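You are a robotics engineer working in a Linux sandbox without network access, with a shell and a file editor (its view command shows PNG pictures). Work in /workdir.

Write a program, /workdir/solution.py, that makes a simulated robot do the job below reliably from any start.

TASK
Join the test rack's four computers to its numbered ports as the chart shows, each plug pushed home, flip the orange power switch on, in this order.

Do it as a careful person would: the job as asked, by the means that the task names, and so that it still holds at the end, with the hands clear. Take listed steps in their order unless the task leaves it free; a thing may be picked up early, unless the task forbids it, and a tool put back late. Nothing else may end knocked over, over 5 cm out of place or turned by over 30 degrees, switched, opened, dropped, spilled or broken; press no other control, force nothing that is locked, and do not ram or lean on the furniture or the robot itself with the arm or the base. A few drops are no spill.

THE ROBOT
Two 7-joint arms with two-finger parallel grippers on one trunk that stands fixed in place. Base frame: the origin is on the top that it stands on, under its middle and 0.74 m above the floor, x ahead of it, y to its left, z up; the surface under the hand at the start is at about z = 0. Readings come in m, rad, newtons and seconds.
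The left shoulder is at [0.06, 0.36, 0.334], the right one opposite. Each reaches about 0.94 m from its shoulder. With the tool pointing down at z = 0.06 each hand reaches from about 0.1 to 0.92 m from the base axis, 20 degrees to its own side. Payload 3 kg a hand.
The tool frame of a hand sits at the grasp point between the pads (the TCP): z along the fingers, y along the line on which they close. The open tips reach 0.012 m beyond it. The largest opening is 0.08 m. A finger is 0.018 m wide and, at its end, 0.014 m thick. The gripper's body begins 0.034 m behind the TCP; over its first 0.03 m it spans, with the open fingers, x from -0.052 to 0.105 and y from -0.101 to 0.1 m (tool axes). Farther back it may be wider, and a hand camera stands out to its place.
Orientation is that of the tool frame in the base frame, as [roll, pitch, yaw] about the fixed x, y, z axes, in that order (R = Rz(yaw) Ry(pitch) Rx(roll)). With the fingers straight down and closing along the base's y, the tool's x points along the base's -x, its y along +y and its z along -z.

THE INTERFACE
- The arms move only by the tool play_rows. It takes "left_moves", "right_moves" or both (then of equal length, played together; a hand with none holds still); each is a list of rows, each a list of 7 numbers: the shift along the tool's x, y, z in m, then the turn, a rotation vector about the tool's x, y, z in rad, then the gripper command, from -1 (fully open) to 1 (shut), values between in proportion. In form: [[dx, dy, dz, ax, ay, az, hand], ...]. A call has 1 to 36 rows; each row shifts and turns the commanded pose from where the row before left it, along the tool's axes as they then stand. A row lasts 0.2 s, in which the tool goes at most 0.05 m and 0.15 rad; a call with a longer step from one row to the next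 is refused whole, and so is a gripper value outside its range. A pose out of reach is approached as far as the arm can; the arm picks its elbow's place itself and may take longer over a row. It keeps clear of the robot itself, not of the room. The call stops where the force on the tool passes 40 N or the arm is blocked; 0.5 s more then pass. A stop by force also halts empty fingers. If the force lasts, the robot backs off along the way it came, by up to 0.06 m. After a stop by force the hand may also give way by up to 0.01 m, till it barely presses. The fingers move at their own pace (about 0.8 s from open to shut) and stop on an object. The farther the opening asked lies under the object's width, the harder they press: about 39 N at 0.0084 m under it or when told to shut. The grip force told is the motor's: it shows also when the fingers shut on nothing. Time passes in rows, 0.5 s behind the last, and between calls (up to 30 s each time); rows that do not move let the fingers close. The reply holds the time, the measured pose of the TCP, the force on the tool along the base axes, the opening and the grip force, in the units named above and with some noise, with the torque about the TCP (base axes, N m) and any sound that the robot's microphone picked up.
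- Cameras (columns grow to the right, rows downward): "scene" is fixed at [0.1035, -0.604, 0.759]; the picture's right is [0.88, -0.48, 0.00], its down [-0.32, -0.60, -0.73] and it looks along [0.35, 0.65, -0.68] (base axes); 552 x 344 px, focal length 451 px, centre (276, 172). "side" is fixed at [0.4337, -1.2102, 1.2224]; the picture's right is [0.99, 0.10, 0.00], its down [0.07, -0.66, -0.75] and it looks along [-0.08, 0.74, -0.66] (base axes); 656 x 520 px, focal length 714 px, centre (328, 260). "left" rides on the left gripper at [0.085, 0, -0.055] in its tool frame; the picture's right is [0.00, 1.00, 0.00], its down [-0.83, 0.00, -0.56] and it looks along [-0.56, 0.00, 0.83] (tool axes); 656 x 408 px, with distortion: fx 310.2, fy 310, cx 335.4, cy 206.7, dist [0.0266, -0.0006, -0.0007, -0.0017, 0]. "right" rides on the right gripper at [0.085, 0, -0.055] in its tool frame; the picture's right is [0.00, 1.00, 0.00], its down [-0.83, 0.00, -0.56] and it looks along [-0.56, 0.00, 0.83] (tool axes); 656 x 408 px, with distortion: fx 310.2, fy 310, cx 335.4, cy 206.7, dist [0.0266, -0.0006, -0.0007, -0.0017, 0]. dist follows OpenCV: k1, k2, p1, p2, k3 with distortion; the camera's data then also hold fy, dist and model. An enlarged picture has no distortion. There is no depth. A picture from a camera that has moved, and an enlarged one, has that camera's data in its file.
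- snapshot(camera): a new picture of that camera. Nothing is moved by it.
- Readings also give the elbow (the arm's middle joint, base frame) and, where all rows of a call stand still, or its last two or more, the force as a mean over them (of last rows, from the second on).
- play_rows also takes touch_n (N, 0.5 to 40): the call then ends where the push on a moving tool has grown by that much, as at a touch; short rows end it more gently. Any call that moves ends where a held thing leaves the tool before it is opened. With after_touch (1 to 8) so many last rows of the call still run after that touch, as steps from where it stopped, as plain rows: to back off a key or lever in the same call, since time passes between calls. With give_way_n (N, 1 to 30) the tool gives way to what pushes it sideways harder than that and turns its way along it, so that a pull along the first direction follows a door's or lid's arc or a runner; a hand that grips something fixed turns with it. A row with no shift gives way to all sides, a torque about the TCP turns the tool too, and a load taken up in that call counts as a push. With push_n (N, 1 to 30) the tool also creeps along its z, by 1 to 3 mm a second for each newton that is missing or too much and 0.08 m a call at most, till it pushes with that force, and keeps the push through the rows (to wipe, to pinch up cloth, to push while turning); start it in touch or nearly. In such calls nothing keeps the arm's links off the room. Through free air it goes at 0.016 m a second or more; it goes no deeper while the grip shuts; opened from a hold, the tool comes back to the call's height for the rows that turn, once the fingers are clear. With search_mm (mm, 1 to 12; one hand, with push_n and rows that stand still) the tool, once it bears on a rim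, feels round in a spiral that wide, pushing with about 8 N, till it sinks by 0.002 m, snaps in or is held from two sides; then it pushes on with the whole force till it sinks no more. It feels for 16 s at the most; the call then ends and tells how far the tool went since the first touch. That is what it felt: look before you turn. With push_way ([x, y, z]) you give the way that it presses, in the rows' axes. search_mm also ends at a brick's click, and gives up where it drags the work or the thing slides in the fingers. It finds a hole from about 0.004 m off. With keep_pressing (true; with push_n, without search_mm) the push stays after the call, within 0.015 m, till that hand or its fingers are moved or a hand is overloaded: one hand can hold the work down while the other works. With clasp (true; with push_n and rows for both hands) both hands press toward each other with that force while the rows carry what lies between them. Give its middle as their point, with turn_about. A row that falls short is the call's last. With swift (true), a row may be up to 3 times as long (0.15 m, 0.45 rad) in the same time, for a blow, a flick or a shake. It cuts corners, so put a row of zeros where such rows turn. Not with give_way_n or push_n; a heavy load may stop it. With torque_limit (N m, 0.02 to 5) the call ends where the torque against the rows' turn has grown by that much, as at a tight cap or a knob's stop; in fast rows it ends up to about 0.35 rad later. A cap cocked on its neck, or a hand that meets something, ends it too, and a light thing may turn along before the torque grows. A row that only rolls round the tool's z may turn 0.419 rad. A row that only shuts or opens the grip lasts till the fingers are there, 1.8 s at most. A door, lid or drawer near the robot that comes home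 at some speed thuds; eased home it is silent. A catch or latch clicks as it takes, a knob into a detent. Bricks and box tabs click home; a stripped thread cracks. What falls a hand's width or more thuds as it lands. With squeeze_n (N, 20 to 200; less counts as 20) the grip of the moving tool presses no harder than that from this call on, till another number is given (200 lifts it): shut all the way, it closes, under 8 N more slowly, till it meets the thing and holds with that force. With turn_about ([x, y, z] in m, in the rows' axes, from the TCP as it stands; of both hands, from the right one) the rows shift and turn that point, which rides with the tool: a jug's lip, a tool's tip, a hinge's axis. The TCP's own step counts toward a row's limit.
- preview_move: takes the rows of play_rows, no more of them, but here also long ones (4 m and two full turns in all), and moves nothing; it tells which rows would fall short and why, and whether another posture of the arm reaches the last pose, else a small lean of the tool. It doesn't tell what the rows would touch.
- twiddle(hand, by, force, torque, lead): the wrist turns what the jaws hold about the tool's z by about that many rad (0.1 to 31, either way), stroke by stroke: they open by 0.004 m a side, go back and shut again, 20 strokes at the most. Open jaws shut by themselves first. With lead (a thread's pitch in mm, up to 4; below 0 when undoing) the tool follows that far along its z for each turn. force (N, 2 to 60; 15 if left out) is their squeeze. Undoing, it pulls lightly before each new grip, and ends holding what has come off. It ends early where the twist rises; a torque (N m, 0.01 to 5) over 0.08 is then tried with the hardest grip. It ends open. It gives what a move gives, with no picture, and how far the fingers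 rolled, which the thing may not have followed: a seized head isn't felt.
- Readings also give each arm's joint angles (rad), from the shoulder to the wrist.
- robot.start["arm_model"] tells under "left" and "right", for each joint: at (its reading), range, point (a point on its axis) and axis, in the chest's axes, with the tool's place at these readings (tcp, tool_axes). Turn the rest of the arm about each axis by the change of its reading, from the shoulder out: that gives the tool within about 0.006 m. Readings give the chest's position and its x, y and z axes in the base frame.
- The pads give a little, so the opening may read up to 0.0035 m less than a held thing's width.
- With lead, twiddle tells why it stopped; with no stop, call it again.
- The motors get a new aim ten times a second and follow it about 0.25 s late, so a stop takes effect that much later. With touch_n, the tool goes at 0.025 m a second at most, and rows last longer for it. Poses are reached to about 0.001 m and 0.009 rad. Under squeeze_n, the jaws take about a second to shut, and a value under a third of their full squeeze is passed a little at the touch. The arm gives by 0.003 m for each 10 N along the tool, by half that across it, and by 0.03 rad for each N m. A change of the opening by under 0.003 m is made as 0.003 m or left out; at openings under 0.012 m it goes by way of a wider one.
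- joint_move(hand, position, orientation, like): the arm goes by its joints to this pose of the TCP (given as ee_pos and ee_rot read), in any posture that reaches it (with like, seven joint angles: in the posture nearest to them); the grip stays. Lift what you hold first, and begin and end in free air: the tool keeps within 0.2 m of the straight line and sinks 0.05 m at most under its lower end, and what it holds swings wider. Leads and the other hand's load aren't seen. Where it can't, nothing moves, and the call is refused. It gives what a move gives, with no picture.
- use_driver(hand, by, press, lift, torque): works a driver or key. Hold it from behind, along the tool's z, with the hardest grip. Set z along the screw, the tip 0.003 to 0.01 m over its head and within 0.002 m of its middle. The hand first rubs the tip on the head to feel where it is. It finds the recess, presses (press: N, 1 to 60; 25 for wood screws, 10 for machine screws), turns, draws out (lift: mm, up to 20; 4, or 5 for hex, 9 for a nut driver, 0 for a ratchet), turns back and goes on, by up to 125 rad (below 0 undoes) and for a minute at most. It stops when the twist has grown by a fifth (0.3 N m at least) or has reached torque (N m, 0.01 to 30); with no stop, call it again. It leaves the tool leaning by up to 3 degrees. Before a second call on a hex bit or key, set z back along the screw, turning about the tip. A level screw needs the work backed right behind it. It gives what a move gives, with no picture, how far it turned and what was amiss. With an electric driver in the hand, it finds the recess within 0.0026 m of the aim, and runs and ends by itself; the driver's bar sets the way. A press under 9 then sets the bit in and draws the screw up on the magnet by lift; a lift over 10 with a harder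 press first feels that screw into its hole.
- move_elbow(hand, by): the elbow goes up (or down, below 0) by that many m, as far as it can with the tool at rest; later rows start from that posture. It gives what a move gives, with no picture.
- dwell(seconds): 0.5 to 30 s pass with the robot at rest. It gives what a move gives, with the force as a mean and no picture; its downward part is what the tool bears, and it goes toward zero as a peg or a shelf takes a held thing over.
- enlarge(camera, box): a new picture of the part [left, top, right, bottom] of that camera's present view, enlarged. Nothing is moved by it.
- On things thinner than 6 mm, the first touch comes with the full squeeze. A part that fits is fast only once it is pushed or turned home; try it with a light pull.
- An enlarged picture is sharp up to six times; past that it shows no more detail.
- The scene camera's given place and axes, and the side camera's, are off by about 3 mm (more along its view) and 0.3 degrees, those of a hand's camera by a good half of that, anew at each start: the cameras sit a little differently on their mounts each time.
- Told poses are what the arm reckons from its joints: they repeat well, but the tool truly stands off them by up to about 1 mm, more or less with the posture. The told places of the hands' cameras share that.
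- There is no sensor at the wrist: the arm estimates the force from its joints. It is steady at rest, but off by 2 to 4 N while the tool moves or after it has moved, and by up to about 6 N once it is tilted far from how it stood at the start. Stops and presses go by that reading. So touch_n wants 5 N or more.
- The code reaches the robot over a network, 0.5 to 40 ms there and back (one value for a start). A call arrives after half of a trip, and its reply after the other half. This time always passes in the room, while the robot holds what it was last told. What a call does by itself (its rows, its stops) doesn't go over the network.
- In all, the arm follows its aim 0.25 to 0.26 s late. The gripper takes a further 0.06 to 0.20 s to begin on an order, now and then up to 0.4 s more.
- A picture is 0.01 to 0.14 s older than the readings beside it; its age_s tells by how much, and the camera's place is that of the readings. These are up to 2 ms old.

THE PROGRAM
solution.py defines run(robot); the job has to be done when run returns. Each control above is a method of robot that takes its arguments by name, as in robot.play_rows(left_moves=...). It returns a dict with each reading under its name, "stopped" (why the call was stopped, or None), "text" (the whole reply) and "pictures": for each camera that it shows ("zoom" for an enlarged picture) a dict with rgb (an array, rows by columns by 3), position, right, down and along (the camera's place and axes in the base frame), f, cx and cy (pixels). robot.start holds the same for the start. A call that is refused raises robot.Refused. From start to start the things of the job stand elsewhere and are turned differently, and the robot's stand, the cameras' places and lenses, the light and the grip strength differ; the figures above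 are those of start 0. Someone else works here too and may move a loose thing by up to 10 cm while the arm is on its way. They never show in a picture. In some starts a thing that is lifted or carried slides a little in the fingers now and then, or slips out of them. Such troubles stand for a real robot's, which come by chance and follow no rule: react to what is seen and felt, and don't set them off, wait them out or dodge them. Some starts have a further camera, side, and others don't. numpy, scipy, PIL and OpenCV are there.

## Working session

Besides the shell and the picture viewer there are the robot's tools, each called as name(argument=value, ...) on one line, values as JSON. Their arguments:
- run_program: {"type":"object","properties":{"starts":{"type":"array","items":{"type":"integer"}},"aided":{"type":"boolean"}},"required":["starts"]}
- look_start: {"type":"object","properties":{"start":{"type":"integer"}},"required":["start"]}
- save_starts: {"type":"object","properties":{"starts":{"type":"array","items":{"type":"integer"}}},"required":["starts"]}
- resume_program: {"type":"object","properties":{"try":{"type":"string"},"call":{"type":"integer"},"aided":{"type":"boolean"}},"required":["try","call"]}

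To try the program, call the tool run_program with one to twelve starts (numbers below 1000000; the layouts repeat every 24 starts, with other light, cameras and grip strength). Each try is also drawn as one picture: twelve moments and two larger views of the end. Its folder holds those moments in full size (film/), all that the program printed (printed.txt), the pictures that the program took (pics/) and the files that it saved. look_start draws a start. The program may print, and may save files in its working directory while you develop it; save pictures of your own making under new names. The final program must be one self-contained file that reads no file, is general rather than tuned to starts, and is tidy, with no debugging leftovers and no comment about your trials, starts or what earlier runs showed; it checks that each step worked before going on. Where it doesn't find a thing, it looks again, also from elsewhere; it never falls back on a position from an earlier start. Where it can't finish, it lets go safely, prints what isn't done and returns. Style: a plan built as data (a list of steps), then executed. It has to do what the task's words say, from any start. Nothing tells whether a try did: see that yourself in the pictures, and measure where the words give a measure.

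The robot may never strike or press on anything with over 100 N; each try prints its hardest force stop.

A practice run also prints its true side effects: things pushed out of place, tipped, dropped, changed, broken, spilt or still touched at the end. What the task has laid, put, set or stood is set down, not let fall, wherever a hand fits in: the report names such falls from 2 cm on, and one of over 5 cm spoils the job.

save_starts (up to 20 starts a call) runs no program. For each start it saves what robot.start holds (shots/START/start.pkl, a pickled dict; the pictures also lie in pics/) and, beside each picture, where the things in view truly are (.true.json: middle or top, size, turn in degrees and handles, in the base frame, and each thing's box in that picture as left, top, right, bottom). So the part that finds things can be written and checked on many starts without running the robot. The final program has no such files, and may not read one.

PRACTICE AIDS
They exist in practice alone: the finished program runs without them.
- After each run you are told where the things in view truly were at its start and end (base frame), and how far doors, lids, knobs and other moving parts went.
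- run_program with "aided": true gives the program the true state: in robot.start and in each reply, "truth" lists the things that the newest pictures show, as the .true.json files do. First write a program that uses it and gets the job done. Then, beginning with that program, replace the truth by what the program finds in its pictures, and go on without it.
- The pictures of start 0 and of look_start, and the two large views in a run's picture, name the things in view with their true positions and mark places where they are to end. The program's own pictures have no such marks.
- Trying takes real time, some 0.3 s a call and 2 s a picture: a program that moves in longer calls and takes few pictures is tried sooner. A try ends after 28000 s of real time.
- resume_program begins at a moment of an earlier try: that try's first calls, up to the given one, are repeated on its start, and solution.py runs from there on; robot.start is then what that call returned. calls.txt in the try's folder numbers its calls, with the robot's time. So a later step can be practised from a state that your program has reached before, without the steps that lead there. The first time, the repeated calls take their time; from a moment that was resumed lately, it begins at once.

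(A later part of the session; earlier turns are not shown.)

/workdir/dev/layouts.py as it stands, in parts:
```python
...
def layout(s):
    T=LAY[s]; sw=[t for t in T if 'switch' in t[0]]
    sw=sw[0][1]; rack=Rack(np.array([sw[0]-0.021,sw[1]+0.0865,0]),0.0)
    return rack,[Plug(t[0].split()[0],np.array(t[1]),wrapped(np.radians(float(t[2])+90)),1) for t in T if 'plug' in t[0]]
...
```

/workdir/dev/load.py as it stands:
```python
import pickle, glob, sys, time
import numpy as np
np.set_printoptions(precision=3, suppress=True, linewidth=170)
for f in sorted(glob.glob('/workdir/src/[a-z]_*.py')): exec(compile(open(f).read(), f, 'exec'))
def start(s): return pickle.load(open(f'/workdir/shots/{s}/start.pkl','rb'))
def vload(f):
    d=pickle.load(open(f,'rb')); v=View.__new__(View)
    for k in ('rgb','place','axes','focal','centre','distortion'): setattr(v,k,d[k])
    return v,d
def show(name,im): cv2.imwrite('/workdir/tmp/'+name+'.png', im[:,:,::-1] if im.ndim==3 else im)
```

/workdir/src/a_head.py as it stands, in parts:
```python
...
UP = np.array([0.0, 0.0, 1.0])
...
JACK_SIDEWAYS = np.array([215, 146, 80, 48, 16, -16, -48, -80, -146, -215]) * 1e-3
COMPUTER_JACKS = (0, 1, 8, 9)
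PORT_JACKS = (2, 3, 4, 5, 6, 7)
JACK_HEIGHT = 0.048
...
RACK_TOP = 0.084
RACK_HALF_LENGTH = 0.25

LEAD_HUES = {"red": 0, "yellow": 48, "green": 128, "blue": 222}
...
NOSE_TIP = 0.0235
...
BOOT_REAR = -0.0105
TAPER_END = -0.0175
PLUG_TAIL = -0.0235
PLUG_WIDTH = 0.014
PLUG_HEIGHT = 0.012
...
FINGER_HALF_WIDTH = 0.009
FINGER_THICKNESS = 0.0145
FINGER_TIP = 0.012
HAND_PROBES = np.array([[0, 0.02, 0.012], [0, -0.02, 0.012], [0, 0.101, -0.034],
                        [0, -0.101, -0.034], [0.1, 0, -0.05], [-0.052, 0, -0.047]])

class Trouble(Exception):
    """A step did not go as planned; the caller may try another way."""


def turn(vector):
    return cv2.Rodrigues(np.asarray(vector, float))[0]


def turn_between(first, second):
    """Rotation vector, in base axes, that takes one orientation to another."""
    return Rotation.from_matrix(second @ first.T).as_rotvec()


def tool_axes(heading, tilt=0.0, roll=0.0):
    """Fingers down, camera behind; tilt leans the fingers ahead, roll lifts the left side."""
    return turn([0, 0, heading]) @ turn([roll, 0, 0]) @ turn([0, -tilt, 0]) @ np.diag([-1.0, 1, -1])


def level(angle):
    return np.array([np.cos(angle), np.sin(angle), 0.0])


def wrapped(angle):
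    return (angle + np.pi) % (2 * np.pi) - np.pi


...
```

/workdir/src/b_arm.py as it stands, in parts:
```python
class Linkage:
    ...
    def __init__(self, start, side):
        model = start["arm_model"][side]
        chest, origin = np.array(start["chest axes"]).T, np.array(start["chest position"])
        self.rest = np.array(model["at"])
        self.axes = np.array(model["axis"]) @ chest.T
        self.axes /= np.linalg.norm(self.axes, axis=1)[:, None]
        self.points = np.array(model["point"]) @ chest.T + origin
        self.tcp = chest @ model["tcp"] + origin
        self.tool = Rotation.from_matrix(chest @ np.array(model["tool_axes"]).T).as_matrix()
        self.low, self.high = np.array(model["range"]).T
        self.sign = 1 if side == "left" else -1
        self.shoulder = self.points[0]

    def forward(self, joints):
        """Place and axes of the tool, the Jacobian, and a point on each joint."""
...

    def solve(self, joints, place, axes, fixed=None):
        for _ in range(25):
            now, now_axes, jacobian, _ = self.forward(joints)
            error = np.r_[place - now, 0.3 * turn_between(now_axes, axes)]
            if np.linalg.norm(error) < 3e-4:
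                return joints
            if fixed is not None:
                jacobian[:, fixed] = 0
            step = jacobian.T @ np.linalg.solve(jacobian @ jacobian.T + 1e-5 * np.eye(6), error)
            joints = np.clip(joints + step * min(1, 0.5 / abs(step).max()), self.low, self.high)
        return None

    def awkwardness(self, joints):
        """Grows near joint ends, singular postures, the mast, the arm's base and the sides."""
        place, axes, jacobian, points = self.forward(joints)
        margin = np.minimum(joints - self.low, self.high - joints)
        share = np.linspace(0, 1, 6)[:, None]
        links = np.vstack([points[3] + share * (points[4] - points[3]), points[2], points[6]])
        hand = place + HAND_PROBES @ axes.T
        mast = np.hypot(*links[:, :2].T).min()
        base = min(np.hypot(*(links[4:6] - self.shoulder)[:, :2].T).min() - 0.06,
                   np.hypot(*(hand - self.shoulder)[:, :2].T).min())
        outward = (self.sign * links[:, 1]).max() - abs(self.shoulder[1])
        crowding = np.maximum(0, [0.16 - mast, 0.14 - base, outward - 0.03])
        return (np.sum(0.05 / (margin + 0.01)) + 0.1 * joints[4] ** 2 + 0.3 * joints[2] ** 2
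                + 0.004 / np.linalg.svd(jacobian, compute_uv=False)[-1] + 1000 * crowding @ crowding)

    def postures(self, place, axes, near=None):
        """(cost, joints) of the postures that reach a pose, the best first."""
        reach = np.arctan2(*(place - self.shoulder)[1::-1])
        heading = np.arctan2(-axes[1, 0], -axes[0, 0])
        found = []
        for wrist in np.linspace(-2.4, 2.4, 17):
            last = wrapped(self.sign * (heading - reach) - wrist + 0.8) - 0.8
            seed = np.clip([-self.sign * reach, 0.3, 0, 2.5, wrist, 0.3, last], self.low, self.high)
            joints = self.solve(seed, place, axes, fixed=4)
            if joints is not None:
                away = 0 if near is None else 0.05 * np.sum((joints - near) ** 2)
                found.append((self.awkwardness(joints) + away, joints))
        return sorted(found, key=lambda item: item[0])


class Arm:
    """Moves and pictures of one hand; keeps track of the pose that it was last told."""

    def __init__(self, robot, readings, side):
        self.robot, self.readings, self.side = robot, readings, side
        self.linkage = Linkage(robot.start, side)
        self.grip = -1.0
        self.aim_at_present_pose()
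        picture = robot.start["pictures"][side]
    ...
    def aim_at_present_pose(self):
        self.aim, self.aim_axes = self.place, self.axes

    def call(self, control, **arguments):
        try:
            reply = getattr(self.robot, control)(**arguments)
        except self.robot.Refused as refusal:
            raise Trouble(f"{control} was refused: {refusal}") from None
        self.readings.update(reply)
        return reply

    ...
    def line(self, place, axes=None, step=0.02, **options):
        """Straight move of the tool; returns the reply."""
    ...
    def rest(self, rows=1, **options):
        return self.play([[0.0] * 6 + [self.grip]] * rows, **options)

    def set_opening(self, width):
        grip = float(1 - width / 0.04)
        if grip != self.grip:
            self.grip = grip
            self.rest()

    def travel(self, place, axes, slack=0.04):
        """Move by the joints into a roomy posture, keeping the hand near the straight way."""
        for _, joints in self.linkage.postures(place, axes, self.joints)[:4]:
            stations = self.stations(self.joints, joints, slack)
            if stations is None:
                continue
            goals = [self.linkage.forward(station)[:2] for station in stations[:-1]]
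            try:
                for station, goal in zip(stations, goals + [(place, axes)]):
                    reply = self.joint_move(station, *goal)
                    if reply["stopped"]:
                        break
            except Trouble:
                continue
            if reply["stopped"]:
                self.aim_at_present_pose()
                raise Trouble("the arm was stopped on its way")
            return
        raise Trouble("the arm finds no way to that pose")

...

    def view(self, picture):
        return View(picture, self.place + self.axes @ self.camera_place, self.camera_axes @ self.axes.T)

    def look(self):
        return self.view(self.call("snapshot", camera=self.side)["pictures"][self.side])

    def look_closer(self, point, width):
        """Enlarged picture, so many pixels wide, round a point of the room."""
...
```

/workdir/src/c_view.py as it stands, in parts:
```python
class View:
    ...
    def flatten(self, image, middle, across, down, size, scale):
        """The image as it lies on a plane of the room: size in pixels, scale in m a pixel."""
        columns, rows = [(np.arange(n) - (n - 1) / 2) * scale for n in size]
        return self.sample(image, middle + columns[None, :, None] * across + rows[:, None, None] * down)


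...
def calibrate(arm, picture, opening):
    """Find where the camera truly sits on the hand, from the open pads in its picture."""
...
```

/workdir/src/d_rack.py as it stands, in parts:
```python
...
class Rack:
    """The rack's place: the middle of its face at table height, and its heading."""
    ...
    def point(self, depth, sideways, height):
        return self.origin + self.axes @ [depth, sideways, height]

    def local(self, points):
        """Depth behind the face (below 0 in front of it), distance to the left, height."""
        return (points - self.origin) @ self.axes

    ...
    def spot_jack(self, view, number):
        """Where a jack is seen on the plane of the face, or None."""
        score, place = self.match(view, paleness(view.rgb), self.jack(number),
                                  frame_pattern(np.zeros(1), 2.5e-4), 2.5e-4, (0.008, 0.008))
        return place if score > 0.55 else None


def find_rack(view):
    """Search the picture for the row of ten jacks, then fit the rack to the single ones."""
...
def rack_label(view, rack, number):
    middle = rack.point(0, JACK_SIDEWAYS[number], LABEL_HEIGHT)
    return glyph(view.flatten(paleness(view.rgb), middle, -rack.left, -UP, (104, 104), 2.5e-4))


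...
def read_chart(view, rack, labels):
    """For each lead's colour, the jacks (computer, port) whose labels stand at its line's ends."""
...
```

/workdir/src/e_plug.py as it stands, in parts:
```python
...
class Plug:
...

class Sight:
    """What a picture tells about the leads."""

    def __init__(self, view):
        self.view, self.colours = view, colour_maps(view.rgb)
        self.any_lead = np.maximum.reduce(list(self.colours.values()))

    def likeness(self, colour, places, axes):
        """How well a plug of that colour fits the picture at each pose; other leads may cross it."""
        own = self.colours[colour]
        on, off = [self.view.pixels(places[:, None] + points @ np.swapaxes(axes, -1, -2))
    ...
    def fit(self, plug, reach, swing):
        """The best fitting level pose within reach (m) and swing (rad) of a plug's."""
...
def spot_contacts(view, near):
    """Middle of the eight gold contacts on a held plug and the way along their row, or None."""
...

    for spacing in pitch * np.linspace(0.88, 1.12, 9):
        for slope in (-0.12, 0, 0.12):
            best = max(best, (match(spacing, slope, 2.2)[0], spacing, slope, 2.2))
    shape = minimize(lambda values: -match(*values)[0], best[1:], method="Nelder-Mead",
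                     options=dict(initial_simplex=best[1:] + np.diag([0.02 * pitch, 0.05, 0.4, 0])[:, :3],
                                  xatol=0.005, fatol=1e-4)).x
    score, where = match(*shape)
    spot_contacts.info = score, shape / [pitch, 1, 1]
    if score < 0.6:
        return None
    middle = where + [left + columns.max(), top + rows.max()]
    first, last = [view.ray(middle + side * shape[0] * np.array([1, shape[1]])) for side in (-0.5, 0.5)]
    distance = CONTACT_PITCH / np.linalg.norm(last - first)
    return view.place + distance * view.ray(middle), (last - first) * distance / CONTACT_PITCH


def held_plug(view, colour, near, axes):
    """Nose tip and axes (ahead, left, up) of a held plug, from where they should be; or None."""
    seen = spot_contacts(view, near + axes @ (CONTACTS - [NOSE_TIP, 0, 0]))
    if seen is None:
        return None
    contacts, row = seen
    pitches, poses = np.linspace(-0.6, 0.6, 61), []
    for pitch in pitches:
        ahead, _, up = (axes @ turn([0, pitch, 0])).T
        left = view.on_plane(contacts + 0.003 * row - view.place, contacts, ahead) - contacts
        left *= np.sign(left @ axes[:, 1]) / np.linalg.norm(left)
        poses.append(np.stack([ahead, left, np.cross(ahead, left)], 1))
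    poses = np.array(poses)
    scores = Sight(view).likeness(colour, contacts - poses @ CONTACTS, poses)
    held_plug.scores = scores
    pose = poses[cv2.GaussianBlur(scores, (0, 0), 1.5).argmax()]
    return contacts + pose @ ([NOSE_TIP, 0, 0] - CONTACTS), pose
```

View /workdir/tmp/a.png

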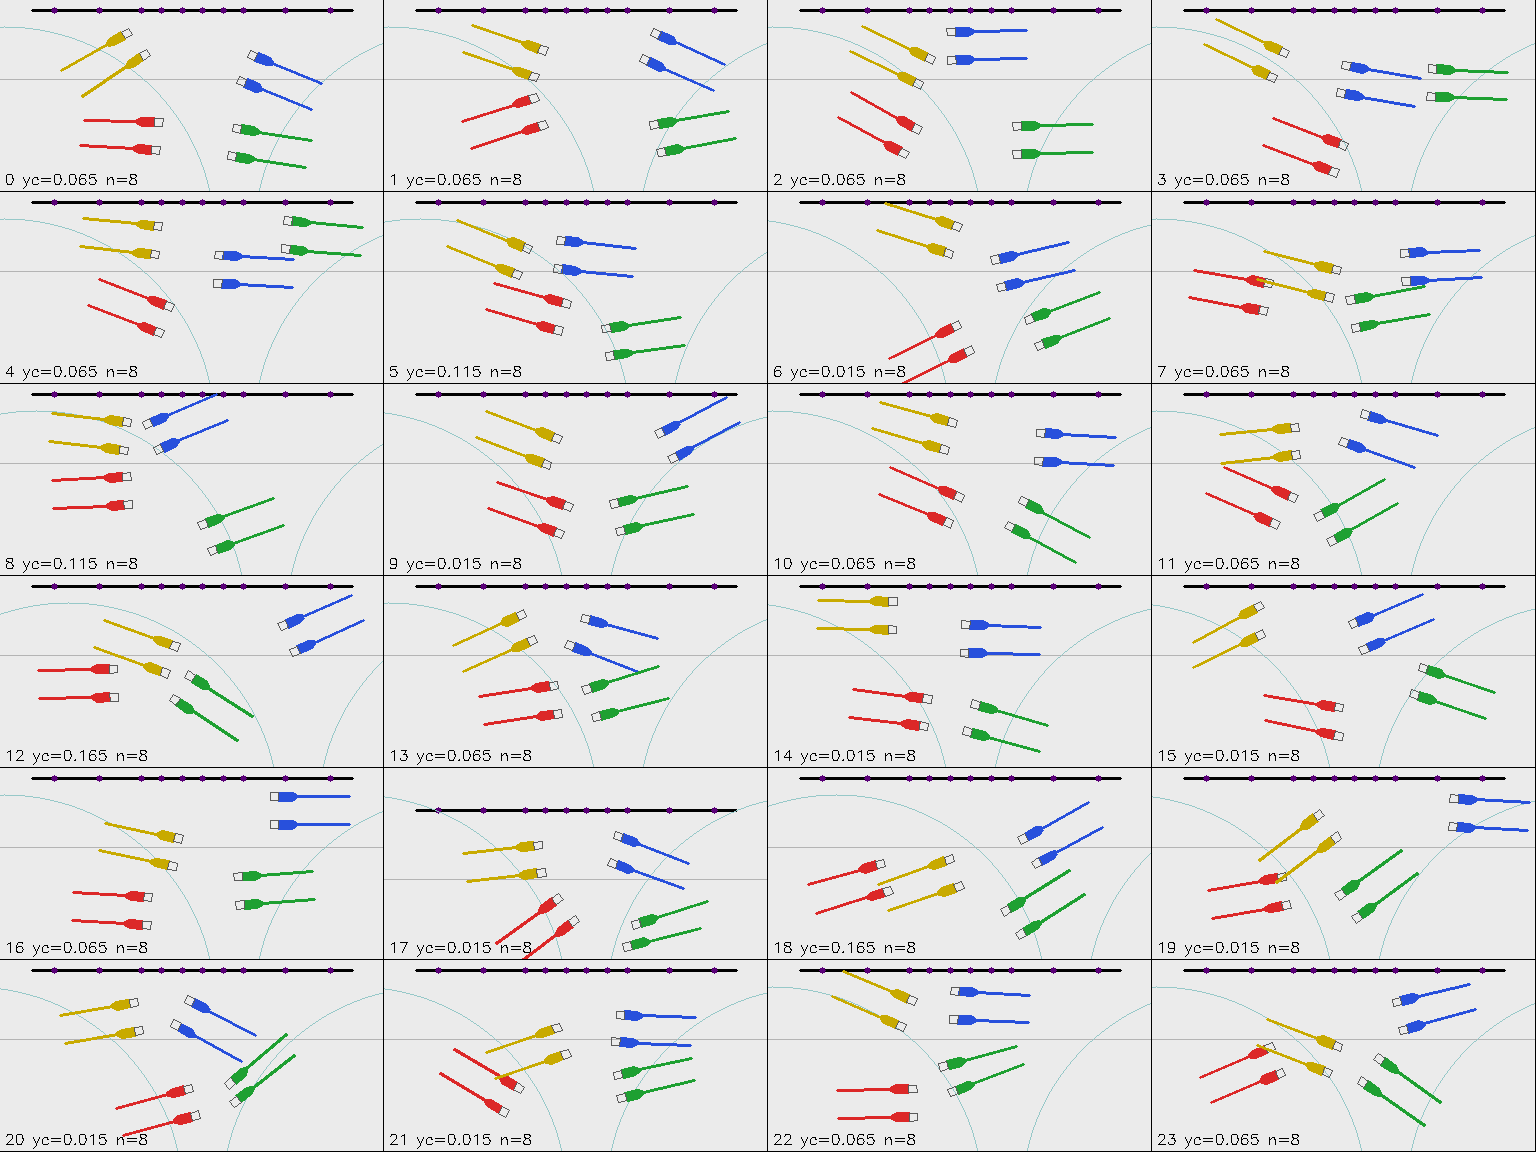

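```bash
cd /workdir; python - <<'E'
s=open('/workdir/src/a_head.py').read()
old=s[s.index("HAND_PROBES"):s.index("class Trouble")]
new='''HAND_BODY = np.array([[x, y, -0.035] for x in (-0.018, 0.018) for y in np.linspace(-0.101, 0.101, 13)]
                     + [[x, y, -0.065] for x in (-0.029, 0.029) for y in (-0.102, 0.102)]
                     + [[-0.052, y, z] for y in (-0.032, 0.032) for z in (-0.047, -0.06)]
                     + [[x, y, z] for x, z in ((0.075, -0.047), (0.105, -0.062)) for y in (-0.016, 0.016)])

# Ways of working.
CARRY_HEIGHT = 0.074
STAND_OFF = 0.062
SEATED_DEPTH = 0.0125
ATTEMPTS = 8


'''
s=s.replace(old,new)
s=s.replace('''def level(angle):''','''def finger_points(opening):
    """Corners of both fingers, at their tips and further up, in tool axes."""
    return np.array([[x, side * (opening / 2 + out), z] for x in (-FINGER_HALF_WIDTH, FINGER_HALF_WIDTH)
                     for side in (1, -1) for out, z in ((0, FINGER_TIP), (FINGER_THICKNESS, FINGER_TIP),
                                                        (FINGER_THICKNESS, 0), (0.026, -0.03))])


def level(angle):''')
open('/workdir/src/a_head.py','w').write(s)

s=open('/workdir/src/b_arm.py').read()
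s=s.replace("hand = place + HAND_PROBES @ axes.T","hand = place + HAND_BODY @ axes.T")
s=s.replace('''    def solve(self, joints, place, axes, fixed=None):
        for _ in range(25):
            now, now_axes, jacobian, _ = self.forward(joints)
            error = np.r_[place - now, 0.3 * turn_between(now_axes, axes)]
''','''    def solve(self, joints, place, axes=None, fixed=None):
        """Nearby joints that reach a place, and an orientation if one is given; or None."""
        for _ in range(20):
            now, now_axes, jacobian, _ = self.forward(joints)
            error = np.r_[place - now, np.zeros(3) if axes is None else 0.3 * turn_between(now_axes, axes)]
            if axes is None:
                jacobian[3:] *= 0.003
''')
old=s[s.index("    def postures("):s.index("class Arm:")]
new='''    def postures(self, place, axes):
        """(cost, joints) of the postures that reach a pose."""
        key = tuple(np.r_[place, axes.ravel()].round(4))
        if key not in self.known:
            reach = np.arctan2(*(place - self.shoulder)[1::-1])
            heading = np.arctan2(-axes[1, 0], -axes[0, 0])
            self.known[key] = []
            for wrist in np.linspace(-2.7, 2.7, 19):
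                last = wrapped(self.sign * (heading - reach) - wrist + 0.8) - 0.8
                seed = np.clip([-self.sign * reach, 0.3, 0, 2.5, wrist, 0.3, last], self.low, self.high)
                joints = self.solve(seed, place, axes, fixed=4)
                if joints is not None:
                    self.known[key].append((self.awkwardness(joints), joints))
        return self.known[key]

    def chain(self, poses):
        """Cost and postures of the easiest way through some poses, one after the other."""
        ways = [(cost, [joints]) for cost, joints in self.postures(*poses[0])]
        for pose in poses[1:]:
            ways = [min(((so_far + cost + 0.1 * np.sum((joints - way[-1]) ** 2), way + [joints])
                         for so_far, way in ways), key=lambda item: item[0])
                    for cost, joints in self.postures(*pose) if ways]
        return min(ways, key=lambda item: item[0], default=(np.inf, None))


'''
s=s.replace(old,new).replace("        self.shoulder = self.points[0]\n","        self.shoulder = self.points[0]\n        self.known = {}\n")
old=s[s.index("    def travel("):s.index("    def view(")]
new='''    def travel(self, place, axes, room, slack=0.12, like=None):
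        """Move by the joints into a roomy posture, the hand clear of the room and near the straight way."""
        near, weight = (self.joints, 0.05) if like is None else (like, 1.0)
        options = sorted(self.linkage.postures(place, axes),
                         key=lambda item: item[0] + weight * np.sum((item[1] - near) ** 2))
        for _, joints in options[:6]:
            stations = self.stations(self.joints, joints, room, slack)
            if stations is None:
                continue
            goals = [self.linkage.forward(station)[:2] for station in stations[:-1]] + [(place, axes)]
            try:
                stopped = any(self.joint_move(station, *goal)["stopped"] for station, goal in zip(stations, goals))
            except Trouble:
                continue
            if stopped:
                self.aim_at_present_pose()
                raise Trouble("the arm was stopped on its way")
            return
        raise Trouble("the arm finds no way to that pose")

    def joint_move(self, joints, place, axes):
        reply = self.call("joint_move", hand=self.side, position=place.tolist(), like=joints.tolist(),
                          orientation=Rotation.from_matrix(axes).as_euler("xyz").tolist())
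        self.aim, self.aim_axes = np.array(place), axes
        return reply

    def stations(self, first, last, room, slack, depth=0):
        """Postures between which plain joint moves are safe; None if none are found."""
        shares = np.linspace(0, 1, 9 + 2 * int(4 * abs(last - first).max()))[:, None]
        way = first + shares * (last - first)
        poses = [self.linkage.forward(joints)[:2] for joints in way]
        places = np.array([place for place, _ in poses])
        clear, low = np.transpose([(room.clearance(*pose, self.opening), pose[0][2]) for pose in poses])
        crowded = np.array([self.linkage.awkwardness(joints) for joints in way])
        straight = places[0] + shares * (places[-1] - places[0])
        if (clear.min() > min(0.012, clear[0] - 0.002, clear[-1] - 0.002)
                and low.min() > min(low[0], low[-1]) - slack / 4
                and crowded.max() < max(crowded[0], crowded[-1]) + 1.5
                and np.linalg.norm(places - straight, axis=1).max() < slack):
            return [last]
        if depth == 4:
            return None
        half = len(way) // 2
        place = straight[half] + UP * min(slack / 4, 0.1 * abs(last - first).max())
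        axes = turn(turn_between(poses[0][1], poses[-1][1]) / 2) @ poses[0][1]
        middles = [self.linkage.solve(way[half], place, wanted) for wanted in (axes, None)]
        for middle in sorted((joints for joints in middles if joints is not None), key=self.linkage.awkwardness):
            before = self.stations(first, middle, room, slack, depth + 1)
            after = before and self.stations(middle, last, room, slack, depth + 1)
            if after:
                return before + after
        return None

'''
s=s.replace(old,new)
open('/workdir/src/b_arm.py','w').write(s)
E
cat > src/f_room.py <<'E'
class Room:
    """Boxes that the hand has to keep off, as (low corner, high corner) in the rack's axes."""

    def __init__(self, rack, seated=(), known=True):
        self.rack = rack
        boxes = [([-0.003, -0.26, -1], [0.2, 0.26, 0.025]), ([0, -0.25, -1], [0.2, 0.25, RACK_TOP]),
                 ([0.012, -0.11, -1], [0.2, 0.11, SWITCH_TOP]), ([0.14, -1, -1], [1, 1, 0.38]),
                 ([-1, -1, -1], [1, -0.33, 0.055]), ([-1, 0.33, -1], [1, 1, 0.055])]
        for jack in seated:
            sideways = JACK_SIDEWAYS[jack]
            boxes.append(([-0.036, sideways - 0.007, 0.03], [0, sideways + 0.007, JACK_HEIGHT + 0.006]))
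        if not known:
            boxes.append(([-1, -1, -1], [1, 1, 0.12]))
        self.low, self.high = np.swapaxes(boxes, 0, 1)

    def clearance(self, place, axes, opening):
        """Least distance from the hand to the boxes, and from its body to what lies on the table."""
        points = self.rack.local(place + np.vstack([HAND_BODY, finger_points(opening)]) @ axes.T)
        boxes = np.maximum(self.low - points[:, None], points[:, None] - self.high).max(2).min()
        return min(boxes, points[:len(HAND_BODY), 2].min() - PLUG_HEIGHT)


@dataclass
class Grasp:
    """How the hand takes a plug: its turn against the plug's heading, its lean, and the fingers' place."""
    skew: float
    tilt: float
    roll: float
    ahead: float
    opening: float

    def pose(self, plug):
        axes = tool_axes(plug.heading + self.skew, self.tilt, self.roll)
        tips = (finger_points(self.opening) @ axes.T)[:, 2].min()
        height = max(0.0165, 0.002 - tips)
        return plug.points(self.ahead) * [1, 1, 0] + height * UP - 0.008 * axes[:, 2] * [1, 1, 0], axes

    def footprint(self, plug):
        """Points on the table under the open fingers."""
        ahead, out = np.meshgrid(np.linspace(-1, 1, 5) * FINGER_HALF_WIDTH,
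                                 self.opening / 2 + np.linspace(0, FINGER_THICKNESS, 4))
        hand = Plug(plug.colour, plug.points(self.ahead), plug.heading + self.skew)
        return np.vstack([hand.points(ahead.ravel(), side * out.ravel()) for side in (1, -1)])

    def penalty(self, plug, others, room):
        """Grows for a leaning or turned hand and for fingers near other plugs; infinite if it cannot be."""
        gap = min((other.distance(self.footprint(plug)).min() for other in others), default=1.0)
        clear = room.clearance(*self.pose(plug), self.opening)
        if gap < 0.001 or clear < 0.003:
            return np.inf
        return (12 * self.skew ** 2 + 4 * (self.tilt - 0.1) ** 2 + 4 * abs(self.roll) + 100 * abs(self.ahead + 0.003)
                + 100 * max(0, 0.026 - self.opening) + 300 * max(0, 0.004 - gap) + 200 * max(0, 0.006 - clear))


GRASPS = [Grasp(skew, tilt, roll, ahead, opening + 0.02 * abs(skew))
          for skew in (0, 0.2, -0.2, 0.4, -0.4) for tilt in (0.05, 0.25, 0.45) for roll in (0, 0.12, -0.12)
          for ahead in (-0.003, -0.007, 0.001) for opening in (0.025, 0.021)]


def possible_grasps(plug, plugs, room):
    """(penalty, grasp) of all grasps for which there is room, the best first."""
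    others = [other for other in plugs if other is not plug and np.linalg.norm(other.place - plug.place) < 0.07]
    rated = [(grasp.penalty(plug, others, room), grasp) for grasp in GRASPS]
    return sorted((item for item in rated if item[0] < np.inf), key=lambda item: item[0])


def rake_pose(rack, depth, sideways, height, tilt):
    """Pose of the shut hand, facing the rack, whose fingers' lowest edge lies at that place."""
    axes = tool_axes(rack.heading, tilt)
    return rack.point(depth, sideways, height) - axes @ [FINGER_HALF_WIDTH, 0, FINGER_TIP], axes


def rake_stroke(plug, plugs, room, goal):
    """First and last pose of a stroke that draws a plug's tail to that depth, or first the plug in its way."""
    rack = room.rack
    sideways = rack.local(plug.points(RAKE_AT))[1]
    depth, own_sideways, _ = rack.local(plug.place)
    for other in sorted(plugs, key=lambda other: -rack.local(other.place)[0]):
        outline = rack.local(other.outline())
        lane = outline[abs(outline[:, 1] - (sideways + own_sideways) / 2) < 0.028]
        if rack.local(other.place)[0] < depth - 0.005 and len(lane) and lane[:, 0].max() > goal - 0.02:
            if goal > -0.2:
                return rake_stroke(other, plugs, room, min(goal - 0.042, rack.local(other.place)[0] - 0.02))
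    outline = rack.local(plug.outline())
    behind = outline[abs(outline[:, 1] - sideways) < FINGER_THICKNESS + 0.003, 0].max()
    for start in behind + np.arange(0.009, -0.03, -0.001):
        for tilt in (0.1, 0.2, 0.3, 0.4, 0.5):
            first = rake_pose(rack, start, sideways, 0.002, tilt)
            if room.clearance(*first, 0) > 0.002:
                end = min(goal, behind - 0.025)
                return plug, first, rake_pose(rack, end, sideways, 0.002, max(0.1, tilt - 7 * (start - end)))
    raise Trouble(f"the fingers cannot get at the {plug.colour} plug")


E
cat > src/g_job.py <<'E'
class Job:
    """What is known of the bench, and the steps that work on it."""

    def __init__(self, robot):
        readings = dict(robot.start)
        self.robot, self.arms = robot, [Arm(robot, readings, side) for side in ("right", "left")]
        self.arm, self.rack, self.wiring, self.seated = self.arms[0], None, {}, {}
        self.picked_at = None

    @property
    def room(self):
        if self.rack is None:
            return Room(Rack(np.array([0.38, 0.0, 0.0]), 0.0), known=False)
        return Room(self.rack, self.seated)

    def use(self, arm):
        if arm is not self.arm:
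            self.park(self.arm)
            self.arm = arm

    def park(self, arm):
        arm.travel(np.array([0.45, 0.36 * arm.linkage.sign, 0.43]), tool_axes(0), self.room)

    def get_ready(self):
        """Learn how the cameras sit, and draw both hands back from whatever stands ahead."""
        for arm in self.arms:
            try:
                calibrate(arm, self.robot.start["pictures"][arm.side], arm.opening)
            except Trouble:
                pass
            arm.line(np.r_[0.44, arm.place[1:]], step=0.04)
        self.park(self.arms[1])

    def survey(self):
        """Find the rack, read its labels, and read the chart."""
        arm = self.arm
        for sideways in (0.05, 0.15, -0.05, 0.25):
            arm.travel(np.array([0.29, sideways, 0.17]), tool_axes(0, 0.25), self.room)
            try:
                self.rack = find_rack(arm.look())
                break
            except Trouble as trouble:
                print(trouble)
        else:
            raise Trouble("the rack was not found")
        self.face_rack()
        self.rack = rack = find_rack(arm.look())
        labels = []
        for jacks in (COMPUTER_JACKS[:2], PORT_JACKS, COMPUTER_JACKS[2:]):
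            view = arm.look_closer(rack.point(0, JACK_SIDEWAYS[list(jacks)].mean(), 0.058), 240)
            labels += [rack_label(view, rack, jack) for jack in jacks]
        for sideways, height in ((0, 0.45), (-0.08, 0.47), (0.08, 0.47), (0, 0.5)):
            arm.travel(rack.point(-0.055, sideways - 0.04, height), tool_axes(rack.heading, 0.35), self.room)
            try:
                self.wiring = read_chart(arm.look(), rack, labels)
                return
            except Trouble as trouble:
                print(trouble)
        raise Trouble("the chart could not be read")

    def face_rack(self):
        self.arm.travel(self.rack.point(-0.125, 0, 0.17), tool_axes(self.rack.heading, 0.25), self.room)

    def loose_plugs(self, colours):
        """Look down on the table, from several places if need be, till the loose plugs of those colours show."""
        wanted = sum(2 - list(self.seated.values()).count(colour) for colour in colours)
        best = (-1, [])
        for depth, sideways in ((-0.1, 0), (-0.12, -0.1), (-0.12, 0.1), (-0.06, 0)):
            self.arm.travel(self.rack.point(depth, sideways, 0.27), tool_axes(self.rack.heading, -0.42), self.room)
            self.arm.set_opening(0.08)
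            plugs = Sight(self.arm.look()).plugs(self.rack, self.seated)
            best = max(best, (sum(plug.colour in colours for plug in plugs), plugs), key=lambda item: item[0])
            if best[0] >= wanted:
                break
        return best[1]

    def make_room(self):
        """Draw the plugs away that lie so near the rack that the hand cannot take them."""
        for _ in range(14):
            plugs = self.loose_plugs(self.wiring)
            near = [plug for plug in plugs if not any(
                abs(grasp.skew) < 0.3 for _, grasp in possible_grasps(plug, [], self.room))]
            if not near:
                break
            self.rake(max(near, key=lambda plug: self.rack.local(plug.place)[0]), plugs)
        self.nearness = {plug.colour: self.rack.local(plug.place)[0]
                         for plug in sorted(plugs, key=lambda plug: self.rack.local(plug.place)[0])}

    def rake(self, plug, plugs):
        """Set the shut fingers down behind a plug, or on it where they do not fit, and draw it from the rack."""
        plug, (first, axes), (last, last_axes) = rake_stroke(plug, plugs, self.room, RAKE_GOAL)
        above = first - axes[:, 2] * (first[2] - CARRY_HEIGHT) / axes[2, 2]
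        ways = [(arm, *arm.linkage.chain([(above, axes), (last, last_axes)])) for arm in self.arms]
        arm, cost, postures = min(ways, key=lambda way: way[1] + (way[0] is not self.arm))
        if postures is None:
            raise Trouble(f"neither arm reaches the {plug.colour} plug")
        self.use(arm)
        arm.set_opening(0)
        arm.travel(above, axes, self.room, like=postures[0])
        arm.line(first - 0.022 * axes[:, 2], step=0.012)
        if arm.line(first, step=0.003, touch_n=6)["stopped"]:
            last = np.r_[last[:2], max(last[2], last[2] + arm.place[2] - first[2] - 0.001)]
        arm.line(last, last_axes, step=0.005, touch_n=20)
        arm.line(arm.aim + 0.005 * self.rack.inward)
        arm.line(np.r_[arm.aim[:2], CARRY_HEIGHT])

    def stand_off(self, jack, tilt, height):
        return self.rack.point(-STAND_OFF, JACK_SIDEWAYS[jack], height), tool_axes(self.rack.heading, tilt)

    def best_way(self, plug, plugs, jack):
        """(cost, arm, grasp, postures) of the easiest way to bring a plug to a jack."""
        best, tried = (np.inf, None, None, None), set()
        for penalty, grasp in possible_grasps(plug, plugs, self.room):
            if penalty + 1.5 > best[0]:
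                break
            if (grasp.skew, grasp.tilt, grasp.roll) not in tried:
                tried.add((grasp.skew, grasp.tilt, grasp.roll))
                place, axes = grasp.pose(plug)
                poses = [(np.r_[place[:2], CARRY_HEIGHT], axes), self.stand_off(jack, grasp.tilt, CARRY_HEIGHT)]
                for arm in self.arms:
                    cost, postures = arm.linkage.chain(poses)
                    if cost + penalty < best[0]:
                        best = (cost + penalty, arm, grasp, postures)
        return best

    def plug_in(self, colour, jack):
        plugs = self.loose_plugs([colour])
        own = [plug for plug in plugs if plug.colour == colour]
        if not own:
            raise Trouble(f"no loose {colour} plug is to be seen")
        own.sort(key=lambda plug: -self.rack.local(plug.place)[0])
        ways = [(*self.best_way(plug, plugs, jack), plug) for plug in own]
        cost, arm, grasp, postures, plug = min(ways, key=lambda way: way[0] + 3 * (way[-1] is not own[0]))
        if arm is None:
            self.rake(plug, plugs)
            raise Trouble(f"the {colour} plug had to be moved first")
        self.use(arm)
        self.take(plug, grasp, postures[0])
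        height = self.picked_at[0][2] + JACK_HEIGHT - PLUG_HEIGHT / 2
        arm.travel(*self.stand_off(jack, grasp.tilt, CARRY_HEIGHT), self.room, slack=0.015, like=postures[1])
        arm.line(*self.stand_off(jack, grasp.tilt, height))
        self.seat(colour, jack, grasp)

    def take(self, plug, grasp, posture):
        arm = self.arm
        place, axes = grasp.pose(plug)
        arm.set_opening(grasp.opening)
        arm.travel(np.r_[place[:2], CARRY_HEIGHT], axes, self.room, like=posture)
        seen = Sight(arm.look()).fit(plug, 0.012, np.pi)
        place, axes = grasp.pose(seen)
        if (seen.score < 0.65 or abs(wrapped(seen.heading - plug.heading)) > 0.3
                or self.room.clearance(place, axes, grasp.opening) < 0):
            raise Trouble(f"the {plug.colour} plug is no longer where it was seen")
        arm.line(place + 0.03 * UP, axes, step=0.012)
        arm.line(place + 0.014 * UP, step=0.008)
        if arm.line(place, step=0.003, touch_n=7)["stopped"] and arm.place[2] > place[2] + 0.003:
            raise Trouble(f"something is in the fingers' way at the {plug.colour} plug")
        self.picked_at = place, axes
        arm.set_opening(0)
        arm.line(np.r_[place[:2], CARRY_HEIGHT], step=0.012)
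        if not 0.012 < arm.opening < 0.0148:
            raise Trouble(f"the {plug.colour} plug is not held by its sides")

    def seat(self, colour, jack, grasp):
        """See how the plug sits in the fingers, line it up with the jack and push it home."""
        arm, rack = self.arm, self.rack
        arm.rest()
        nose = rack.local(arm.place)[0] + NOSE_TIP - grasp.ahead + 0.008 * np.sin(grasp.tilt)
        nose = rack.jack(jack) + nose * rack.inward
        view = arm.look_closer(nose - 0.005 * rack.inward, 300)
        held, mouth = held_plug(view, colour, nose, rack.axes), rack.spot_jack(view, jack)
        if held is None:
            raise Trouble(f"the {colour} plug's contacts do not show")
        mouth = rack.jack(jack) if mouth is None else mouth
        nose, error = arm.axes.T @ (held[0] - arm.place), turn_between(held[1], rack.axes)
        for share in np.linspace(1, 0, 11):
            axes = turn(share * error) @ arm.aim_axes
            place = mouth - axes @ nose + arm.aim - arm.place
            if Room(rack).clearance(place + SEATED_DEPTH * rack.inward, axes, PLUG_WIDTH) > 0.001:
                break
        else:
            share = -1
        if (1 - share) * np.linalg.norm(error) > 0.12 or share < 0:
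            raise Trouble(f"the {colour} plug sits badly in the fingers")
        arm.line(place - 0.02 * rack.inward, axes, step=0.01)
        arm.line(place - 0.004 * rack.inward, step=0.008)
        heard = arm.line(place + 0.004 * rack.inward, step=0.002, touch_n=7)["text"]
        heard += arm.rest(3, push_n=20, search_mm=4, push_way=(arm.axes.T @ rack.inward).tolist())["text"]
        depth = (arm.place + arm.axes @ nose - mouth) @ rack.inward
        if "snap" not in heard or depth < SEATED_DEPTH - 0.004:
            arm.line(arm.place - (depth + 0.02) * rack.inward, step=0.004, touch_n=15)
            raise Trouble(f"the {colour} plug did not go home")
        self.seated[jack], self.picked_at = colour, None
        arm.line(arm.place)
        arm.set_opening(0.018)
        arm.line(arm.aim + 0.022 * UP, step=0.008)
        arm.line(arm.aim - 0.025 * rack.inward + 0.005 * UP)

    def let_go(self):
        """Put a held plug back where it was taken, and lift the hand."""
        arm = self.arm
        if self.picked_at is not None and arm.opening > 0.003:
            place, axes = self.picked_at
            arm.line(np.r_[arm.aim[:2], CARRY_HEIGHT], step=0.01)
            arm.travel(np.r_[place[:2], CARRY_HEIGHT], axes, self.room, slack=0.015)
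            arm.line(place + 0.02 * UP, step=0.012)
            arm.line(place, step=0.003, touch_n=6)
            arm.set_opening(arm.opening + 0.008)
        self.picked_at = None
        if arm.place[2] < CARRY_HEIGHT:
            arm.line(np.r_[arm.aim[:2], CARRY_HEIGHT], step=0.01)

    def spot_switch(self):
        view, rack = self.arm.look(), self.rack
        middle, size, scale = rack.point(0.04, 0, SWITCH_TOP - 0.005), (500, 160), 5e-4
        top = view.flatten(view.rgb.astype(np.float32), middle, -rack.left, -rack.inward, size, scale)
        hue, saturation, _ = cv2.split(cv2.cvtColor(cv2.GaussianBlur(top, (0, 0), 2), cv2.COLOR_RGB2HSV))
        knob = np.argwhere((abs(hue - 26) < 14) & (saturation > 0.5))
        if len(knob) < 200:
            raise Trouble("the orange switch is not to be seen")
        row, column = (np.median(knob, 0) - np.array(size[::-1]) / 2) * scale
        return rack.local(middle - column * rack.left - row * rack.inward)

    def switch_on(self):
        """Slide the orange switch over with the shut fingers, and see that it has gone over."""
        arm, rack = self.arm, self.rack
        axes = tool_axes(rack.heading)
        lookout = rack.point(-0.04, 0, 0.24), tool_axes(rack.heading, -0.1)
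        arm.travel(*lookout, self.room)
        arm.set_opening(0.08)
        depth, sideways, _ = self.spot_switch()
        if depth < SWITCH_MIDWAY:
            arm.set_opening(0)
            arm.travel(rack.point(depth - 0.026, sideways, 0.135), axes, self.room)
            arm.line(rack.point(depth - 0.024, sideways, RACK_TOP + 0.0155), step=0.008, touch_n=8)
            arm.line(arm.aim + 0.029 * rack.inward, step=0.003, touch_n=12)
            arm.line(arm.aim - 0.006 * rack.inward + 0.04 * UP)
            arm.travel(*lookout, self.room)
            arm.set_opening(0.08)
            if self.spot_switch()[0] < SWITCH_MIDWAY:
                raise Trouble("the switch has not gone over")


def attempt(job, name, action, *arguments):
    """Do one step, trying again after trouble; tells whether it was done."""
    for _ in range(ATTEMPTS):
        try:
            action(*arguments)
            return True
        except Trouble as trouble:
            print(f"{name}: {trouble}")
        try:
            job.let_go()
        except Trouble as trouble:
            print(f"letting go: {trouble}")
    return False


def run(robot):
    job = Job(robot)
    for step in [("get ready", job.get_ready), ("survey", job.survey), ("make room", job.make_room)]:
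        if not attempt(job, *step):
            print("Not done:", step[0])
            return
    plan = [(f"plug {colour} into jack {jack}", job.plug_in, colour, jack)
            for colour in sorted(job.wiring, key=lambda colour: -job.nearness.get(colour, -1))
            for jack in job.wiring[colour]]
    plan += [("switch on", job.switch_on), ("park", lambda: job.park(job.arm))]
    for step in plan:
        if not attempt(job, *step):
            print("Not done:", step[0])
E
python - <<'E'
s=open('/workdir/src/a_head.py').read()
s=s.replace("RACK_HALF_LENGTH = 0.25\n","SWITCH_TOP = 0.095\nSWITCH_MIDWAY = 0.03\n").replace("ATTEMPTS = 8\n","RAKE_AT = -0.02\nRAKE_GOAL = -0.112\nATTEMPTS = 8\n")
open('/workdir/src/a_head.py','w').write(s)
s=open('/workdir/src/e_plug.py').read()
s=s.replace('''

class Sight:''','''
    def outline(self):
        ahead = np.linspace(PLUG_TAIL - 0.01, NOSE_TIP, 20)
        half = np.interp(ahead, [PLUG_TAIL, TAPER_END, BOOT_REAR], [0.003, 0.004, PLUG_WIDTH / 2])
        return np.vstack([self.points(ahead, half), self.points(ahead, -half)])

    def distance(self, points):
        ahead, left, _ = ((points - self.place) @ turn([0, 0, self.heading])).T
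        half = np.interp(ahead, [TAPER_END, BOOT_REAR], [0.004, PLUG_WIDTH / 2])
        return np.maximum(abs(ahead) - NOSE_TIP, abs(left) - half)


class Sight:''').replace("    held_plug.scores = scores\n","").replace("    spot_contacts.info = score, shape / [pitch, 1, 1]\n","")
open('/workdir/src/e_plug.py','w').write(s)
E
cat > dev/t_plan.py <<'E'
__name__='x'
exec(open('/workdir/dev/layouts.py').read())
class Fake:
    class Refused(Exception): pass
    def __init__(s,n): s.start=start(n)
W={'red': (0, 6), 'yellow': (1, 2), 'green': (9, 4), 'blue': (8, 7)}
for s in map(int,sys.argv[1:]):
    rack,P=layout(s); job=Job(Fake(s)); job.rack=rack
    for p in sorted(P,key=lambda p:(p.colour,-p.place[0])):
        t=time.time(); inner=p.place[0]==max(q.place[0] for q in P if q.colour==p.colour)
        c,arm,g,post=job.best_way(p,P,W[p.colour][0 if inner else 1])
        if arm is None: continue
        K=arm.linkage; arm.readings[arm.side+'_width']=0.025
        ov=K.chain([(rack.point(-0.1,0,0.27),tool_axes(0,-0.42))])[1][0]; pk=K.chain([(np.array([0.45,0.36*K.sign,0.43]),tool_axes(0))])[1][0]
        n=[arm.stations(a,b,job.room,sl) for a,b,sl in ((pk,post[0],0.12),(ov,post[0],0.12),(post[0],post[1],0.015),(post[1],ov,0.12))]
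        print(s,p.colour[0],p.place[:2],'%4.0f'%np.degrees(p.heading),'%.1f'%c,arm.side[0],g.skew,g.tilt,g.roll,post[0].round(1),post[1].round(1),[x and len(x) for x in n],'%.1fs'%(time.time()-t))
print(pk)
E
python dev/t_plan.py 0 2 8 12 17 18
```

```text
0 b [ 0.338 -0.044]   68 3.7 l -0.4 0.25 -0.12 [ 1.8  0.4 -0.7  2.4  0.   0.3  1.9] [ 1.4  0.4 -0.3  2.4 -0.3  0.3  1.3] [2, 1, 2, 1] 0.4s
0 b [ 0.297 -0.027]   68 1.0 r 0 0.05 0 [ 0.9  0.2  0.1  2.7  0.   0.2 -0.2] [ 1.   0.3 -0.1  2.6  0.   0.3  0.9] [2, 1, 1, 1] 0.3s
0 g [ 0.227 -0.021]   81 1.3 r 0 0.05 0 [ 1.   0.1  0.1  2.8  0.   0.1 -0.3] [ 0.9  0.1 -0.3  2.9  0.   0.1  0.6] [1, 1, 1, 1] 0.2s
0 g [ 0.184 -0.013]   81 1.2 r 0 0.05 0 [ 1.1  0.1  0.1  2.9  0.   0.1 -0.2] [ 1.1  0.4 -0.1  2.3  0.   0.4  1. ] [2, 1, 1, 1] 0.2s
0 r [0.24  0.135]  -91 2.8 r 0 0.05 0 [ 0.5  0.5  0.6  2.2 -0.6  0.6 -3.1] [ 1.2  0.8 -0.1  1.6  0.   0.8  1.2] [2, 1, 3, 1] 2.1s
0 r [0.197 0.14 ]  -94 2.5 r 0 0.05 0 [ 0.9  0.4  0.3  2.3 -0.3  0.5 -3.1] [ 1.4  0.3 -0.4  2.5  0.3  0.3  0.7] [2, 1, 2, 1] 1.7s
0 y [0.336 0.154]  -56 2.5 r 0.2 0.25 0 [ 1.5  0.6 -0.4  2.   0.   0.7  2. ] [ 1.3  0.5 -0.2  2.2 -0.3  0.4  1.4] [2, 1, 1, 1] 0.4s
2 g [ 0.234 -0.04 ]   91 1.4 r 0 0.05 0 [ 0.8  0.1  0.2  2.9  0.   0.1 -0.5] [ 0.9  0.1 -0.3  2.9  0.   0.1  0.6] [1, 1, 1, 1] 0.3s
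2 g [ 0.19 -0.04]   91 1.4 r 0 0.05 0 [ 0.9  0.1  0.3  2.9  0.   0.1 -0.4] [ 1.1  0.4 -0.1  2.3  0.   0.4  1. ] [1, 1, 1, 1] 0.2s
2 r [0.237 0.148] -119 2.4 r 0 0.05 0 [ 0.8  0.5  0.4  2.2 -0.3  0.6 -2.8] [ 1.2  0.8 -0.1  1.6  0.   0.8  1.2] [2, 1, 2, 1] 1.1s
2 r [0.199 0.169] -119 2.1 r 0 0.05 0 [ 0.9  0.5  0.4  2.2 -0.3  0.6 -2.7] [ 1.4  0.3 -0.4  2.5  0.3  0.3  0.7] [2, 1, 3, 1] 1.2s
2 y [0.307 0.147] -116 2.4 l -0.2 0.05 0 [ 0.8  0.  -0.   2.9  0.3  0.2 -1.8] [ 0.9  0.1 -0.3  2.9  0.   0.1  0.7] [2, 1, 1, 1] 0.4s
8 g [0.217 0.083]  110 1.1 r 0 0.05 0 [ 1.1  0.3  0.1  2.5  0.   0.3 -0.7] [ 1.   0.2 -0.2  2.8  0.   0.2  0.8] [2, 1, 2, 1] 0.4s
8 g [0.176 0.068]  110 1.1 r 0 0.05 0 [ 1.2  0.2  0.1  2.6  0.   0.3 -0.6] [ 1.1  0.5 -0.1  2.1  0.   0.5  1.1] [2, 1, 1, 1] 0.2s
8 r [0.285 0.235]  -87 2.9 r 0 0.05 0 [ 0.7  0.8  0.6  1.8 -0.6  0.8 -3.2] [ 1.2  0.9 -0.1  1.3  0.   0.9  1.2] [3, 1, 3, 1] 2.6s
8 r [0.241 0.233]  -87 2.7 r 0 0.05 0 [ 1.   0.6  0.3  1.9 -0.3  0.7 -3.3] [ 1.4  0.4 -0.4  2.3  0.3  0.4  0.8] [2, 1, 2, 1] 2.2s
12 b [ 0.32 -0.01]  114 2.5 r 0.2 0.05 -0.12 [ 0.6  0.2  0.2  2.7 -0.3  0.1 -1.1] [ 1.1  0.4 -0.1  2.3  0.   0.4  1. ] [2, 1, 1, 1] 0.3s
12 g [0.265 0.155]   57 0.9 r 0 0.05 0 [ 1.2  0.4 -0.   2.2  0.   0.4  0.2] [ 1.   0.2 -0.2  2.7  0.   0.2  0.8] [2, 1, 2, 1] 0.2s
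12 g [0.228 0.179]   57 0.7 r 0 0.05 0 [ 1.3  0.5 -0.   2.2  0.   0.4  0.3] [ 1.2  0.6 -0.1  2.   0.   0.6  1.1] [2, 1, 1, 1] 0.2s
12 r [0.285 0.306]  -89 3.0 r 0 0.05 0 [ 0.8  0.9  0.6  1.5 -0.6  1.  -3.2] [ 1.2  1.2 -0.1  0.8  0.   1.1  1.2] [3, 1, 4, 1] 2.6s
12 r [0.241 0.305]  -89 2.7 r 0 0.05 0 [ 1.1  0.8  0.3  1.5 -0.3  0.9 -3.3] [ 1.4  0.5 -0.4  2.2  0.3  0.5  0.8] [3, 1, 3, 1] 2.2s
12 y [0.327 0.209] -110 5.0 r -0.4 0.05 0.12 [ 1.   0.7  0.2  1.8 -0.3  0.8 -2.6] [ 1.2  0.9 -0.1  1.4  0.   0.8  1.2] [3, 1, 1, 1] 0.2s
12 y [0.285 0.224] -110 2.4 r 0 0.05 0 [ 0.9  0.7  0.3  1.9 -0.3  0.7 -3. ] [ 1.2  0.7 -0.1  1.7  0.   0.7  1.1] [3, 1, 2, 1] 1.1s
17 b [ 0.276 -0.057]   70 3.0 r -0.2 0.25 -0.12 [ 1.5  0.2 -0.4  2.9  0.3 -0.2 -0.2] [ 2.   0.3 -0.9  2.8  0.6  0.   0.6] [2, 1, 2, 1] 0.5s
17 g [ 0.192 -0.094]  108 3.4 l 0.2 0.05 0 [ 0.8  0.4  0.4  2.4 -0.3  0.5 -2.7] [ 1.3  0.6 -0.1  2.   0.   0.6  1.2] [2, 1, 2, 1] 1.7s
17 r [0.216 0.059]  -54 1.6 r 0 0.05 0 [ 1.8  0.3 -0.5  2.5  0.3  0.4  2. ] [ 1.3  0.6 -0.1  1.9  0.   0.6  1.2] [2, 1, 1, 1] 0.2s
17 r [0.181 0.033]  -53 1.3 l 0 0.05 0 [ 1.4  0.1 -0.2  2.9  0.   0.1  0.3] [ 1.2  0.3 -0.2  2.5  0.   0.3  1. ] [2, 1, 1, 1] 0.2s
17 y [0.265 0.087]  -83 2.4 l 0 0.05 0.12 [ 0.7  0.1  0.1  2.9 -0.9  0.1  0.2] [ 0.6  0.1  0.1  2.9 -0.3  0.2  1.1] [2, 1, 1, 1] 0.3s
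18 b [0.29  0.031]  119 1.2 r 0 0.05 0 [ 0.8  0.3  0.2  2.6  0.   0.3 -1.1] [ 1.1  0.4 -0.1  2.3  0.   0.4  1. ] [2, 1, 1, 1] 0.3s
18 g [0.217 0.08 ]  122 1.2 r 0 0.05 0 [ 1.1  0.3  0.1  2.5  0.   0.3 -0.9] [ 1.   0.2 -0.2  2.7  0.   0.2  0.8] [2, 1, 1, 1] 0.2s
18 g [0.18  0.056]  122 1.2 r 0 0.05 0 [ 1.1  0.2  0.2  2.6  0.   0.2 -0.9] [ 1.2  0.6 -0.1  2.   0.   0.6  1.1] [2, 1, 1, 1] 0.2s
18 r [0.276 0.307]  -74 3.4 r 0 0.05 0 [ 0.8  0.9  0.6  1.5 -0.6  1.  -3.4] [ 1.2  1.2 -0.1  0.8  0.   1.1  1.2] [3, 1, 4, 1] 2.7s
18 r [0.233 0.295]  -73 3.0 r 0 0.05 0 [ 0.8  0.9  0.6  1.6 -0.6  0.9 -3.4] [ 1.4  0.5 -0.4  2.2  0.3  0.5  0.8] [3, 1, 4, 1] 2.6s
18 y [0.282 0.199]  -71 2.6 r 0.2 0.05 -0.12 [ 1.5  0.6 -0.3  1.9  0.3  0.8  2. ] [ 1.2  0.9 -0.1  1.4  0.   0.8  1.2] [2, 1, 1, 1] 2.1s
18 y [0.24  0.184]  -71 3.1 l 0 0.05 0 [ 0.   0.2  1.   2.7  2.4 -0.3 -2.7] [-0.2  0.4  0.7  2.5  2.4 -0.4 -1.9] [None, 2, 1, 5] 2.7s
[ 0.001 -0.536 -0.     2.346  0.     1.331  0.   ]
```

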